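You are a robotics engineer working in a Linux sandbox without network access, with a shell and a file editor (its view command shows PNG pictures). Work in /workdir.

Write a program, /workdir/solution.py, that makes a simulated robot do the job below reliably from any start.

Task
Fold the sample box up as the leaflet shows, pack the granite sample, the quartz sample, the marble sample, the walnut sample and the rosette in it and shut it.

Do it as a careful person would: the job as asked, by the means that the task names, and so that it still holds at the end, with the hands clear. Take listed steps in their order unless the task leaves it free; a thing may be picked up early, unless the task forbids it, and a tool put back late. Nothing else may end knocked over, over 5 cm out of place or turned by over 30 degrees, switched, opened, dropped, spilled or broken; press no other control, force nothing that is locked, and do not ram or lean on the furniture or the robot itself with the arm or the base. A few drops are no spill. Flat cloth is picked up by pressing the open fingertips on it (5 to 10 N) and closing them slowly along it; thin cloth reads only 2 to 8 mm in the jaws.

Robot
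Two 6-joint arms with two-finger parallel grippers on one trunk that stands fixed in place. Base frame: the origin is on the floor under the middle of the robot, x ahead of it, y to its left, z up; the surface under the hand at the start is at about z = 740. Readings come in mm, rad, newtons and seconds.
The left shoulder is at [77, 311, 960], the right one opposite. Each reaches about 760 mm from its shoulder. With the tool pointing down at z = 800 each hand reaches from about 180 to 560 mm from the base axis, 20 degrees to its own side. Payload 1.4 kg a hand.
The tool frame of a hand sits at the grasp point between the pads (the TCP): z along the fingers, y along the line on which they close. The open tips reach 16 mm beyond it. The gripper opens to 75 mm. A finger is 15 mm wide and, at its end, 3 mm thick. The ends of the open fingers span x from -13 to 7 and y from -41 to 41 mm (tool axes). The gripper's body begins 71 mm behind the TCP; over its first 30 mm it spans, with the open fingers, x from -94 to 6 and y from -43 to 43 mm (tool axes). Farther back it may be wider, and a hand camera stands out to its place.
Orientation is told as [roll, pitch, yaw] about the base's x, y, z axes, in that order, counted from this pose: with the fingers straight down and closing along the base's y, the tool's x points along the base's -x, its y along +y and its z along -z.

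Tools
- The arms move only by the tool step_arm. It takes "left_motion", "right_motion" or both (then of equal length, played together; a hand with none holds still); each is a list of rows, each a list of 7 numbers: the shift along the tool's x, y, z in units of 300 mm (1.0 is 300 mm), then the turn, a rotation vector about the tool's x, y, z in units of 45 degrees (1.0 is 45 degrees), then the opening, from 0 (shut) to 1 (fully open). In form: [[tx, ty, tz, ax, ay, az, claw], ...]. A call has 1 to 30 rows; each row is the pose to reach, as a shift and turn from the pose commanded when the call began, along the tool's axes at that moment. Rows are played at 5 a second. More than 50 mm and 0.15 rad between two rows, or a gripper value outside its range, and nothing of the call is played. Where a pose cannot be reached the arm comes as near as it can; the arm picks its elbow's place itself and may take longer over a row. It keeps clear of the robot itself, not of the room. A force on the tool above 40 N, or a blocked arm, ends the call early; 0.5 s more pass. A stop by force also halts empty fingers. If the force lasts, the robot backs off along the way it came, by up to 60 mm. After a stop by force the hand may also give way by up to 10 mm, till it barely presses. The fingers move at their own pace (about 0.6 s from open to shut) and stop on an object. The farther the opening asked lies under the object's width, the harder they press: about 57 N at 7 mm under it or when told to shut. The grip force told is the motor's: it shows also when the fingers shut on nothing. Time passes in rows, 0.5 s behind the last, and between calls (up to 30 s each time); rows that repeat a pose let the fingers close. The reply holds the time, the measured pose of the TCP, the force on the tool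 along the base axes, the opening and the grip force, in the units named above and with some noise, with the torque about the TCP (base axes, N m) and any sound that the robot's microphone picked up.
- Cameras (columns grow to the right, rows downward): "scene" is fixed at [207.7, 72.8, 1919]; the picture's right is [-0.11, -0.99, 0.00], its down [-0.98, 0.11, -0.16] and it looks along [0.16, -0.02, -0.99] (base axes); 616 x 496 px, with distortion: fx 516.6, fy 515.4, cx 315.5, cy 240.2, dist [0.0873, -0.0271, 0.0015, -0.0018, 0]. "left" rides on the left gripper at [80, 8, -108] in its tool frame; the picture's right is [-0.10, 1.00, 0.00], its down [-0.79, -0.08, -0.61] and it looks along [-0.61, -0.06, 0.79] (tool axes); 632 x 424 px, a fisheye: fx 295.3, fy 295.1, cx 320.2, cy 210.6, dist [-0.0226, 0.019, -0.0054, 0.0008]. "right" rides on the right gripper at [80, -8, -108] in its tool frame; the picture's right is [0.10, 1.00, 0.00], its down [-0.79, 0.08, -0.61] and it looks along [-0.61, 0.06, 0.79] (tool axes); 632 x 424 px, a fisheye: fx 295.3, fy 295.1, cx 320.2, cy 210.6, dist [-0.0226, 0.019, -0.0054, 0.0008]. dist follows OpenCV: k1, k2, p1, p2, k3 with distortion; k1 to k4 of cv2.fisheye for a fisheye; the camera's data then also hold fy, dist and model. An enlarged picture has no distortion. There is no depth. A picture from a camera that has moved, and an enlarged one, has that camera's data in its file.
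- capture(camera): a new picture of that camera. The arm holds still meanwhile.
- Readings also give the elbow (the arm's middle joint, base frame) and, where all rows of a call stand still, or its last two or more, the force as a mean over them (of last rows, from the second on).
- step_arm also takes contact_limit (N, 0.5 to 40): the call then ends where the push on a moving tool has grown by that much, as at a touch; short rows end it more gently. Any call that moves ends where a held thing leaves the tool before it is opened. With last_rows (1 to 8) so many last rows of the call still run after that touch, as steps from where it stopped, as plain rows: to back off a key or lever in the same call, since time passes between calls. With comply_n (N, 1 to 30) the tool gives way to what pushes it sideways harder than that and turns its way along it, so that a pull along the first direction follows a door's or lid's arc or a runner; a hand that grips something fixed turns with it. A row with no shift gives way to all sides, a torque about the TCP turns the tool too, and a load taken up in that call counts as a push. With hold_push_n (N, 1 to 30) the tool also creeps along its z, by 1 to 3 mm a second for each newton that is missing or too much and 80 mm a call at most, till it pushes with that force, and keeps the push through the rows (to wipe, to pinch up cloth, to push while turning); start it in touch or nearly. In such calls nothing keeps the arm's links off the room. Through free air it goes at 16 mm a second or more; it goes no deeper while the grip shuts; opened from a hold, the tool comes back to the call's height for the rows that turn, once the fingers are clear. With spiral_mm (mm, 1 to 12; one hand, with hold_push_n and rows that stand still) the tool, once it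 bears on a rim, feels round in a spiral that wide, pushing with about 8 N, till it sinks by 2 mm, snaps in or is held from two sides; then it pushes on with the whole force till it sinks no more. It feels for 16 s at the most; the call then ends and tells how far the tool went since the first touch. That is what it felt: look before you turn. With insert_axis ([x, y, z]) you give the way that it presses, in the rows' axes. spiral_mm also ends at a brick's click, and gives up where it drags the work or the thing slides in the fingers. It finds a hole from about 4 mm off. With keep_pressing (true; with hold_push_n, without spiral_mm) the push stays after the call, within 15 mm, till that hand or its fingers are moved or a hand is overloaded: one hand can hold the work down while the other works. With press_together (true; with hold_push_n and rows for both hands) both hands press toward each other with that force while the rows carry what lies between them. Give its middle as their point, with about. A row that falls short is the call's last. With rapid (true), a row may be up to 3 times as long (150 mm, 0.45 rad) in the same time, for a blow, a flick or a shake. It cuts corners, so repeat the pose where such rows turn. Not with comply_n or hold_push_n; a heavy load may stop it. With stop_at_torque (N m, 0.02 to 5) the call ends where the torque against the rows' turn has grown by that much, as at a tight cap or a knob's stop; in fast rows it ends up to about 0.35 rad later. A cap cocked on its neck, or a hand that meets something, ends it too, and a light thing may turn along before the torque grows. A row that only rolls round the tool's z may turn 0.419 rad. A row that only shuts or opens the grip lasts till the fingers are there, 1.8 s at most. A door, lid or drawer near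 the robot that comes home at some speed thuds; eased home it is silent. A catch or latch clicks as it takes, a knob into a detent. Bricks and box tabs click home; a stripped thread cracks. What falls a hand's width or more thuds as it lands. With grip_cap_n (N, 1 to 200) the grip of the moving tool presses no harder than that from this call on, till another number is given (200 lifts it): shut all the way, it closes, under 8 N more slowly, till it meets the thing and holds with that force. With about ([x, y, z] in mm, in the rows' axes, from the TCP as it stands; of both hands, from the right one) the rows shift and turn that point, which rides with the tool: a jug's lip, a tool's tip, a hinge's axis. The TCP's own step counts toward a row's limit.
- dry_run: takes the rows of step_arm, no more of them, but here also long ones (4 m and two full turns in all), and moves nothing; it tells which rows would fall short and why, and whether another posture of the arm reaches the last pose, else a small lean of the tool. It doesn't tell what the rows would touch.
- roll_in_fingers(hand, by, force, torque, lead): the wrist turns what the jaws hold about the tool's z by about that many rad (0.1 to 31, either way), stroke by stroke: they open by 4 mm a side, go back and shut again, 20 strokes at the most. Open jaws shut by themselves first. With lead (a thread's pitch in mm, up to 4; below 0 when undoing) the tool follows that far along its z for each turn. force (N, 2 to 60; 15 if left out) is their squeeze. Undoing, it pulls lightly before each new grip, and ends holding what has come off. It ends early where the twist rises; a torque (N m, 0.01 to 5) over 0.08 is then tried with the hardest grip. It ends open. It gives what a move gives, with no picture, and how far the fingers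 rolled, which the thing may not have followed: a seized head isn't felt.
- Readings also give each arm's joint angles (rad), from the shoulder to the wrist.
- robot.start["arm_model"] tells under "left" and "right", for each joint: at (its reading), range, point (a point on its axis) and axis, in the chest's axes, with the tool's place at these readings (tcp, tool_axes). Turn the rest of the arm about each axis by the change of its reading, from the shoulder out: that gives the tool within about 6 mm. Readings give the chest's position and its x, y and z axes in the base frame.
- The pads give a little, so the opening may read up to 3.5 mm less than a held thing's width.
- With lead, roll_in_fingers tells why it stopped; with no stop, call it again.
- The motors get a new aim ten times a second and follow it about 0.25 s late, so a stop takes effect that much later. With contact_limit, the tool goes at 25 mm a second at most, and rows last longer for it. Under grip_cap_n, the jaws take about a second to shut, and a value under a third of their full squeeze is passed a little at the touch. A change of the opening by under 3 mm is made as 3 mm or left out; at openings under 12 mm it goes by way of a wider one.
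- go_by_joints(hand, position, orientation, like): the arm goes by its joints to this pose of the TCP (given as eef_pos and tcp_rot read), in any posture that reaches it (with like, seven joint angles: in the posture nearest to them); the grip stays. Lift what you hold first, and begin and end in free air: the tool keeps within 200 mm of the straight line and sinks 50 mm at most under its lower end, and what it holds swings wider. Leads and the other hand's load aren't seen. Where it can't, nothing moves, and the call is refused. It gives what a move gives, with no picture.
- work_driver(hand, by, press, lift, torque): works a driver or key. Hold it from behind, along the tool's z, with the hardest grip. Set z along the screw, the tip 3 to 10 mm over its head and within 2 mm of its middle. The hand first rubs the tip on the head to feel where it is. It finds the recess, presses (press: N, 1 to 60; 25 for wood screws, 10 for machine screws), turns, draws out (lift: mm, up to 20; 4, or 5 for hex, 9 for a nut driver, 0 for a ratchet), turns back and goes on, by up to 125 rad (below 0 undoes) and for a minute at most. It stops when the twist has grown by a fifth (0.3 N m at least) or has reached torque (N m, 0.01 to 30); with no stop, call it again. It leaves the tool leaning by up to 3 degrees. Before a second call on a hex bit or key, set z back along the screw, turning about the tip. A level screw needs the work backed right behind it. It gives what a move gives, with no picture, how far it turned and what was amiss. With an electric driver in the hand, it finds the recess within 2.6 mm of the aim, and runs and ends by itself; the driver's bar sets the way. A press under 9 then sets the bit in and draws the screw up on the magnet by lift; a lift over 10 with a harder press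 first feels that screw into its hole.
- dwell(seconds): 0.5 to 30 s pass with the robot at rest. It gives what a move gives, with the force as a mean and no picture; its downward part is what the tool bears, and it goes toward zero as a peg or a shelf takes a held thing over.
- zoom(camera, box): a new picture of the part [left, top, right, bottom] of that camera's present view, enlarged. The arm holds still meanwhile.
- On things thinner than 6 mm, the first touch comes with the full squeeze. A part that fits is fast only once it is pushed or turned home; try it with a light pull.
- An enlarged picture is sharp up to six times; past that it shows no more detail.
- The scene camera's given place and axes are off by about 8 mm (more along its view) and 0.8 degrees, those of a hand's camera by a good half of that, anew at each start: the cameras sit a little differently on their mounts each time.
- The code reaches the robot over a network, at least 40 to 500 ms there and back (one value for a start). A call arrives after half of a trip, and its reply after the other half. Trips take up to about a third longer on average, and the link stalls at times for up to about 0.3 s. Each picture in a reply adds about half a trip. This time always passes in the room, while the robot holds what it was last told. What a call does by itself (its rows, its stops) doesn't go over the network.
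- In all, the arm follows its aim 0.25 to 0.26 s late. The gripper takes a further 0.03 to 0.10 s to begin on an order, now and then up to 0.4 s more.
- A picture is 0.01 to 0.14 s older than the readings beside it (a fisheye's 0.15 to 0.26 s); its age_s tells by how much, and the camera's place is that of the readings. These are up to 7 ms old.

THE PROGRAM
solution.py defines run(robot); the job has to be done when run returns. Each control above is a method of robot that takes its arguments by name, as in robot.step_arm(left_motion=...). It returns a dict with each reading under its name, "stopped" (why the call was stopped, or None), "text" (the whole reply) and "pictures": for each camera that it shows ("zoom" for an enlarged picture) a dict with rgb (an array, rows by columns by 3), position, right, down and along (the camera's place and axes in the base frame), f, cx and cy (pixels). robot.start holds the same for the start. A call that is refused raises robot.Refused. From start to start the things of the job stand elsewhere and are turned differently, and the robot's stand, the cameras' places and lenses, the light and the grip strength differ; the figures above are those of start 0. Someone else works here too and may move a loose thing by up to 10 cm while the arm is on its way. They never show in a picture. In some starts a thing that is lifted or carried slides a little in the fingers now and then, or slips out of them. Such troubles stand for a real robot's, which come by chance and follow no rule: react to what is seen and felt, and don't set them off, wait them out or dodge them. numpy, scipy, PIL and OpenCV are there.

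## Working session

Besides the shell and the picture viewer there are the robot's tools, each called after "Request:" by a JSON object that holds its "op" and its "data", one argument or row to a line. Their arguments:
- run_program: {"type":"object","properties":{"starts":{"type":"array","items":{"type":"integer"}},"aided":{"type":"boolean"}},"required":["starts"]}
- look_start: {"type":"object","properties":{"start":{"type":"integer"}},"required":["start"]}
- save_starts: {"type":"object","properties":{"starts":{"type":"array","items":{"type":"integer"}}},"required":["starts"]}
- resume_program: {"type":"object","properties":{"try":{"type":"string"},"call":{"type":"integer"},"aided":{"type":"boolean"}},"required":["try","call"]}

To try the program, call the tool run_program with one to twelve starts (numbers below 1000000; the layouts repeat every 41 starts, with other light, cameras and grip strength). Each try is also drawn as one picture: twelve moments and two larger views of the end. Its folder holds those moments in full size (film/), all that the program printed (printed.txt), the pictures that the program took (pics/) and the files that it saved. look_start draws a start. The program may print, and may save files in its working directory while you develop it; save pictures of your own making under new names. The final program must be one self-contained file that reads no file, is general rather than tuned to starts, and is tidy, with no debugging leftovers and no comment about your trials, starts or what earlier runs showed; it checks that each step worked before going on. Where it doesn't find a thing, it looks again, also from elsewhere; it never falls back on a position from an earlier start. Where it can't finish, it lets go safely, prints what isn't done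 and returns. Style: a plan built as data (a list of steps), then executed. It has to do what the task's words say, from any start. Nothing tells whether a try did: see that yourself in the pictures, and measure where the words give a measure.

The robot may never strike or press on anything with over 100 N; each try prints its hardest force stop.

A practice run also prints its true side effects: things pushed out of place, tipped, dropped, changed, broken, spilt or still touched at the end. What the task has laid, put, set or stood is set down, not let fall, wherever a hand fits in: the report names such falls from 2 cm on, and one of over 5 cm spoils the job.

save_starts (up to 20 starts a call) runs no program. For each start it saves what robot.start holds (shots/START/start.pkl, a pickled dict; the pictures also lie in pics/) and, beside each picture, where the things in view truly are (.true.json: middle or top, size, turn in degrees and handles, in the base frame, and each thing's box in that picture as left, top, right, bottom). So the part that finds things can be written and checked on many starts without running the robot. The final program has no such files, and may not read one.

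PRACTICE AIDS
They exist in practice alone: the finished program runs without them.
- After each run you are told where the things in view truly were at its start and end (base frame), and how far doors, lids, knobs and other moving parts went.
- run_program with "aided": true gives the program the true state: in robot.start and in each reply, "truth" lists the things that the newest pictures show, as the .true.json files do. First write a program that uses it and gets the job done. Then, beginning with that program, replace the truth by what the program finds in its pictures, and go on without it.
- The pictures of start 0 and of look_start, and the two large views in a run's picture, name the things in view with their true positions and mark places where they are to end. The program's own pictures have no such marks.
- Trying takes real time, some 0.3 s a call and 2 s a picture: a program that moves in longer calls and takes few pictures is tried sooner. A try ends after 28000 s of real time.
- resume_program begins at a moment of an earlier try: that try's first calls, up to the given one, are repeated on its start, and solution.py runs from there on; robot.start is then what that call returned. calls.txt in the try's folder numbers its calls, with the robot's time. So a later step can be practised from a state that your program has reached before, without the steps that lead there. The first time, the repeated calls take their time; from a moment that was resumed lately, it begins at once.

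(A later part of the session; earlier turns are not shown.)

```bash
cd /workdir; cat runs/104_start46/printed.txt runs/105_start46/printed.txt
```

```text
grip tips [-148.7   -1.    -4.5] [-84.2  -0.7  -1.3] w 64.6 g 14 F 21 LS=3 RS=70
17 tips [-143.4    0.1   15. ] [-84.6   0.2  -0.2] w 60.8 g 7 F 17 LS=22 RS=70
34 tips [-115.    -1.    14.8] [-89.   -0.6  -0.1] w 30.0 g 0 F 15 LS=6 RS=70
left tips [-149.6   -0.5   95.4] [-85.7  -0.3  56.1] w 75.0 g 0 F 4 LS=6 RS=70
grip tips [-148.9   -0.7   -5.2] [-95.8  -0.6  -2.1] w 53.2 g 18 F 27 LS=3 RS=70
17 tips [-145.3   -3.2    4.9] [-95.9  -3.3   1.4] w 49.6 g 0 F 5 LS=4 RS=70
34 tips [-109.2   -1.9   -1.5] [-109.2   -1.9   -1.5] w 0.0 g 0 F 19 LS=2 RS=70
left tips [-152.     0.9   87.9] [-95.7   1.5  53.4] w 66.0 g 0 F 5 LS=2 RS=70
```

```bash
cd /workdir; ls; wc -l src/*.py; cat mk.sh
```

```text
blank.py
cal.py
dt.sh
exp
fit.py
kin.py
lg.sh
mk.sh
montage.py
mv.sh
old
pics
pr.sh
runs
shots
show.py
sm.sh
solution.py
src
start0
state
tmp
vis.py
   198 src/a_base.py
   168 src/b_arm.py
   111 src/c_box.py
   119 src/d_view.py
   116 src/dev.py
   637 src/e_strokes.py
   296 src/f_room.py
   458 src/g_eyes.py
   236 src/h_watch.py
   426 src/i_job.py
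   130 src/j_plan.py
  2895 total
#!/bin/bash
cd /workdir; cat src/[a-z]_*.py src/dev.py "$1" > solution.py; python3 -c "import solution"
101: added hypotheses in inspect, LATCHED freeze, closed-loop lid, place_for/berth, BendStep. Tools: ./lg.sh RUN_startS STEP [n], ./mv.sh RUN_startS a b, tmp/rl.py (Looks), tmp/hyp.py. Plan has 30 steps (23 roll, 24-28 pack, 29 shut).
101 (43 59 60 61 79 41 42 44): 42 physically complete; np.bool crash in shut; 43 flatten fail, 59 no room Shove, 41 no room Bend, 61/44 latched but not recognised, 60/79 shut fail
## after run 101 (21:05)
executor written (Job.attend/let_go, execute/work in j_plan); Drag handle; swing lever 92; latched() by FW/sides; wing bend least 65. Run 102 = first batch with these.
```

```bash
cd /workdir; cat src/a_base.py src/b_arm.py
```

```text
from itertools import groupby, product

import numpy as np
import cv2
from scipy import ndimage
from scipy.optimize import least_squares
from scipy.sparse import csgraph, csr_matrix
from scipy.spatial.transform import Rotation

HANDS = ("left", "right")
OTHER = {"left": "right", "right": "left"}
TABLE_Z = 740.0
UP = np.array([0.0, 0.0, 1.0])
TOOL_DOWN = np.diag([-1.0, 1.0, -1.0])


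class Trouble(Exception):
    """A step did not work."""


# ---------------------------------------------------------------- geometry

def vec(*v):
    return np.array(v, float)


def unit(v):
    v = np.asarray(v, float)
    return v / np.linalg.norm(v, axis=-1, keepdims=True)


def norm(v):
    return np.linalg.norm(v, axis=-1)


def sin(deg):
    return np.sin(np.radians(deg))


def cos(deg):
    return np.cos(np.radians(deg))


def wrap(deg, period=360.0):
    return (deg + period / 2) % period - period / 2


def rot(v):
    """Rotation matrix of a rotation vector."""
    return cv2.Rodrigues(np.asarray(v, float))[0]


def log_rot(R):
    return Rotation.from_matrix(R).as_rotvec()


def about(axis, deg):
    """Rotation matrices about a unit axis, for one angle or an array of them."""
    K = np.cross(np.eye(3), axis)
    deg = np.asarray(deg, float)[..., None, None]
    return np.eye(3) + sin(deg) * K + (1 - cos(deg)) * (K @ K)


def rx(deg):
    return about((1, 0, 0), deg)


def ry(deg):
    return about((0, 1, 0), deg)


def rz(deg):
    return about((0, 0, 1), deg)


class Pose:
    """A place and a set of axes, or an array of them. `a @ b` chains poses, `a @ points` maps points."""

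    def __init__(self, p=(0, 0, 0), R=None):
        self.p = np.array(p, float)
        self.R = np.eye(3) if R is None else np.array(R, float)

    @staticmethod
    def stack(poses):
        return Pose([a.p for a in poses], [a.R for a in poses])

    def __getitem__(self, index):
        return Pose(self.p[index], self.R[index])

    def __matmul__(self, other):
        if isinstance(other, Pose):
            return Pose(self @ other.p, self.R @ other.R)
        if self.R.ndim == 2:
            return np.asarray(other, float) @ self.R.T + self.p
        return np.einsum("...ij,...j->...i", self.R, np.asarray(other, float)) + self.p

    def spread(self, points):
        """All points mapped by each pose."""
        return points @ np.swapaxes(self.R, -1, -2) + self.p[..., None, :]

    def inv(self):
        back = np.swapaxes(self.R, -1, -2)
        return Pose(-np.einsum("...ij,...j->...i", back, self.p), back)

    def shifted(self, d):
        return Pose(self.p + d, self.R)

    def towards(self, other, t):
        return Pose(self.p + t * (other.p - self.p), rot(t * log_rot(other.R @ self.R.T)) @ self.R)

    def yaw(self):
        return np.degrees(np.arctan2(self.R[..., 1, 0], self.R[..., 0, 0]))


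def turn_about(point, R):
    point = np.asarray(point, float)
    return Pose(point - R @ point, R)


def on_table(x, y, yaw):
    return Pose(np.stack([x, y, np.full_like(x, TABLE_Z, float)], -1), rz(yaw))


def nudge(pose, x):
    return pose @ Pose(x[:3], rot(x[3:6]))


# -------------------------------------------------------------- kinematics
# Joints, in degrees and alike for both arms: azimuth, shoulder, elbow, wrist pitch, wrist swing, roll.

SHOULDER = {"left": vec(60, 300, 960), "right": vec(60, -300, 960)}
SHOULDER_OUT, UPPER_ARM, FOREARM, WRIST_LINK = 20.0, 264.0, np.hypot(245, 60), 74.0
FOREARM_KINK = np.degrees(np.arctan2(60, 245))
WRIST_TO_TCP = vec(44, 0, 166.3)
LOWEST = vec(-145, -88, FOREARM_KINK + 24, -88, -88, -118)
HIGHEST = vec(145, 118, 175, 88, 88, 118)
LINK_MASS = vec(1.47, 0.98, 0.47, 0.40, 0.70)


def arm_points(hand, q):
    """The shoulder, the elbow and the two joints of the wrist."""
    pitch = np.cumsum(q[..., 1:4], -1) - (0, FOREARM_KINK, 0)
    links = vec(UPPER_ARM, FOREARM, WRIST_LINK)
    start = np.zeros_like(q[..., :1])
    out = SHOULDER_OUT + np.concatenate([start, np.cumsum(links * sin(pitch), -1)], -1)
    high = np.concatenate([start, np.cumsum(links * cos(pitch), -1)], -1)
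    return SHOULDER[hand] + np.stack([out * cos(q[..., :1]), out * sin(q[..., :1]), high], -1)


def tool_at(hand, q):
    R = rz(q[..., 0]) @ ry(q[..., 1:4].sum(-1)) @ rx(q[..., 4]) @ rz(q[..., 5])
    return Pose(arm_points(hand, q)[..., 3, :] + R @ WRIST_TO_TCP, R)


def joints_for(hand, pose):
    """The joints for a pose; where it is too far, the elbow comes out below its range."""
    w = pose.p - pose.R @ WRIST_TO_TCP - SHOULDER[hand]
    azimuth = np.degrees(np.arctan2(w[..., 1], w[..., 0]))
    R = rz(-azimuth) @ pose.R
    swing = -np.degrees(np.arcsin(np.clip(R[..., 1, 2], -1, 1)))
    pitch = np.degrees(np.arctan2(R[..., 0, 2], R[..., 2, 2])) % 360
    across = R[..., 0, :] * cos(pitch)[..., None] - R[..., 2, :] * sin(pitch)[..., None]
    roll = np.degrees(np.arctan2(-across[..., 1], across[..., 0]))
    out = norm(w[..., :2]) - SHOULDER_OUT - WRIST_LINK * sin(pitch)
    high = w[..., 2] - WRIST_LINK * cos(pitch)
    c = (out ** 2 + high ** 2 - UPPER_ARM ** 2 - FOREARM ** 2) / (2 * UPPER_ARM * FOREARM)
    bend = np.degrees(np.arccos(np.clip(c, -1, 1)))
    shoulder = np.degrees(np.arctan2(out, high) - np.arctan2(FOREARM * sin(bend), UPPER_ARM + FOREARM * cos(bend)))
    elbow = bend + FOREARM_KINK
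    return np.stack([azimuth, shoulder, elbow - 60 * np.maximum(c - 1, 0), pitch - shoulder - elbow, swing, roll], -1)


def joint_room(q):
    """How far (degrees) the nearest joint is from the end of its range."""
    return np.minimum(q - LOWEST, HIGHEST - q).min(-1)


def joint_axes(hand, q):
    """A point on each joint's axis, and the axis."""
    points, R = arm_points(hand, q), rz(q[..., 0]) @ ry(q[..., 1:4].sum(-1))
    points = points[..., [0, 0, 1, 2, 3, 3], :]
    points[..., 0, :] = SHOULDER[hand]
    level = R[..., 1]
    return points, np.stack([UP + 0 * level, level, level, level, R[..., 0], (R @ rx(q[..., 4]))[..., 2]], -2)


def joint_torques(hand, q, wrench):
    """What the joints bear (N m) of a force (N) and torque (N mm) at the TCP."""
    points, axes = joint_axes(hand, q)
    lever = tool_at(hand, q).p[..., None, :] - points
    return (axes * (np.cross(lever, wrench[..., None, :3]) + wrench[..., None, 3:])).sum(-1) / 1000


def weight_torques(hand, q):
    points, axes = joint_axes(hand, q)
    middles = np.r_[(points[1:5] + points[2:6]) / 2, [tool_at(hand, q) @ (-40, 0, -90)]]
    pull = np.outer(LINK_MASS, -9.81e-3 * UP)
    return np.array([0.0] + [axes[i] @ np.cross(middles[i - 1:] - points[i], pull[i - 1:]).sum(0) for i in range(1, 6)])


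# ------------------------------------------------------------------ motion

FRICTION_LAG = vec(0.17, 0.36, 0.23, 0.17, 0.23, 0.17)    # degrees that a joint trails its aim
GIVE = np.degrees(1 / vec(80, 80, 80, 10, 10, 10))        # degrees per N m that a joint yields
SAG = vec(0, 0.035, 0.04, 0.35, 0.1, 0)                   # the same for what the readings don't show
LONGEST_LAG, LAG_PER_NEWTON = 42.0, 4.0                   # mm; an arm that trails its aim by more counts as blocked,
WIDEST_LAG = 8.4                                          # and so does one whose big joints trail by more degrees
OPEN = 75.0
TIP = vec(0, 0, 16)
NO_PUSH = np.zeros(6)


def camera_pose(picture):
    R = np.c_[picture["right"], picture["down"], picture["along"]]
    return Pose(picture["position"], Rotation.from_matrix(R).as_matrix())


class Arm:
    """One arm. Poses are true ones: the readings corrected by the calibration."""

    def __init__(self, name, start):
        self.name = name
        self.offset = np.zeros(6)
        self.read(start)
        self.mount_told = self.told.inv() @ camera_pose(start["pictures"][name])
        self.mount = self.mount_told
        self.gap, self.in_doubt = OPEN, False
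        self.aim_at_reading()

    def read(self, reply):
        n = self.name
        self.told = Pose(reply[n + "_eef_pos"], Rotation.from_euler("xyz", reply[n + "_tcp_rot"]).as_matrix() @ TOOL_DOWN)
        self.q = joints_for(n, self.told)
        self.width, self.grip = reply[n + "_gripper_width"], reply[n + "_grip_force"]
        self.force = np.array(reply[n + "_wrist_force"])

    def aim_at_reading(self):
        self.aim, self.q_goal, self.lead, self.push = self.told, self.q, np.zeros(6), NO_PUSH

    def recover_aim(self):
        """At rest in free air: where the arm is well off its goal after a stop, so is the commanded pose."""
        off = tool_at(self.name, self.q_goal).inv() @ self.told
        if norm(off.p) > 3.5 or norm(log_rot(off.R)) > 0.025:
            self.aim = self.aim @ off
        self.in_doubt = False

    def bend(self, q):
        return self.offset + SAG * weight_torques(self.name, q)

    def pose_at(self, q):
        return tool_at(self.name, q + self.bend(q))

    @property
    def pose(self):
        return self.pose_at(self.q)

    @property
    def goal(self):
        return self.pose_at(self.q_goal)

    def solve(self, goal):
        """The joint readings at which the tool truly has this pose."""
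        q = joints_for(self.name, goal)
        return q - self.bend(q)

    def next_aim(self, goal, push):
        """The pose to command so that the tool gets to `goal` and exerts the wrench `push`."""
        q = self.solve(goal)
        self.lead = np.clip(self.lead + 3 * (q - self.q_goal), -FRICTION_LAG, FRICTION_LAG)
        self.q_goal, self.push = q, push
        give = GIVE * joint_torques(self.name, q, push)
        excess = norm(tool_at(self.name, q + give).p - tool_at(self.name, q).p) - LAG_PER_NEWTON * norm(push[:3])
        q = q + self.lead + give / max(1, excess / LONGEST_LAG, np.abs(give[:3]).max() / WIDEST_LAG)
        return tool_at(self.name, np.clip(q, LOWEST + 0.2, HIGHEST - 0.2))


class To:
    """A waypoint: pose, opening (mm) and loads; what is left out stays as it was.

    A load is a force (N) that the tool is to exert and the point of the tool where it does so."""

    def __init__(self, pose=None, gap=None, loads=None, speed=150.0, rows=1):
        self.pose, self.gap, self.loads, self.speed, self.rows = pose, gap, loads, speed, rows

    def placed(self, frame):
        return To(self.pose and frame @ self.pose, self.gap,
                  self.loads and [(frame.R @ force, point) for force, point in self.loads], self.speed, self.rows)

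    def wrench(self, pose):
        return sum((np.r_[force, np.cross(pose.R @ point, force)] for force, point in self.loads), NO_PUSH)


class Body:
    """Both arms and the cameras."""

    def __init__(self, robot):
        self.robot = robot
        self.arms = {h: Arm(h, robot.start) for h in HANDS}
        self.heard = ""

    def take(self, reply):
        self.heard += str(reply.get("heard") or "")
        for arm in self.arms.values():
            arm.read(reply)
        return reply

    def wait(self, seconds):
        self.take(self.robot.dwell(seconds=seconds))

    @staticmethod
    def rows_of(arm, way):
        pose, gap, push, rows = arm.goal, arm.gap, arm.push, []
        for to in way:
            end = to.pose or pose
            end_gap = gap if to.gap is None else float(np.clip(to.gap, 0, OPEN))
            end_push = push if to.loads is None else to.wrench(end)
            travel, turn = norm(end.p - pose.p), norm(log_rot(end.R @ pose.R.T))
            loading = norm(end_push[:3]) - norm(push[:3])
            n = int(np.ceil(max(to.rows, travel / (to.speed / 5), turn / (to.speed / 1500), loading / 3, -loading / 8) - 1e-6))
            for t in np.arange(1, n + 1) / n:
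                rows.append((pose.towards(end, t), gap + t * (end_gap - gap), push + t * (end_push - push)))
            pose, gap, push = end, end_gap, end_push
        return rows

    def move(self, ways, frame=None, **options):
        """Plays waypoints, {hand: [waypoint, ...]}, given in `frame`; returns why it was stopped, or None."""
        rows = {h: self.rows_of(self.arms[h], [to.placed(frame) if frame else to for to in way]) for h, way in ways.items()}
        longest = vec(47, 0.14) * (3 if options.get("rapid") else 1)
        aims = [{h: (self.arms[h].aim, self.arms[h].gap) for h in rows}]
        for i in range(max(len(r) for r in rows.values())):
            last, new = aims[-1], {}
            for h, r in rows.items():
                pose, gap, push = r[min(i, len(r) - 1)]
                new[h] = (self.arms[h].next_aim(pose, push), gap)
            steps = [last[h][0].inv() @ new[h][0] for h in rows]
            n = int(max((vec(norm(d.p), norm(log_rot(d.R))) / longest).max() for d in steps)) + 1
            aims += [{h: (last[h][0].towards(new[h][0], k / n), new[h][1]) for h in rows} for k in range(1, n + 1)]
        for first in range(1, len(aims), 30):
            motion = {}
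            for h in rows:
                arm = self.arms[h]
                origin, motion[h + "_motion"] = arm.aim.inv(), []
                for arm.aim, arm.gap in (row[h] for row in aims[first:first + 30]):
                    d = origin @ arm.aim
                    motion[h + "_motion"].append([*(d.p / 300), *(log_rot(d.R) / (np.pi / 4)), arm.gap / OPEN])
            reply = self.take(self.robot.step_arm(**motion, **options))
            for h in rows:
                self.arms[h].in_doubt |= any("out of reach" in key for key in reply)
            if reply["stopped"]:
                for arm in self.arms.values():
                    arm.in_doubt = True
                    arm.aim_at_reading()
                return reply["stopped"]
        return None

    def swing(self, hand, stops, gap=None):
        """Waypoints that take the arm by its joints through the joint angles `stops`."""
        arm, way = self.arms[hand], []
        q = arm.q_goal
        for end in np.clip(stops, LOWEST + 1, HIGHEST - 1):
            poses = tool_at(hand, q + np.outer(np.linspace(0, 1, 9), end - q))
            turn = sum(norm(log_rot(b @ a.T)) for a, b in zip(poses.R, poses.R[1:]))
            n = int(np.ceil(max(norm(np.diff(poses.p, axis=0)).sum() / 70, turn / 0.26)))
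            way += [To(arm.pose_at(q + (end - q) * k / n), gap, [], speed=1000) for k in range(1, n + 1)]
            q = end
        return way
```

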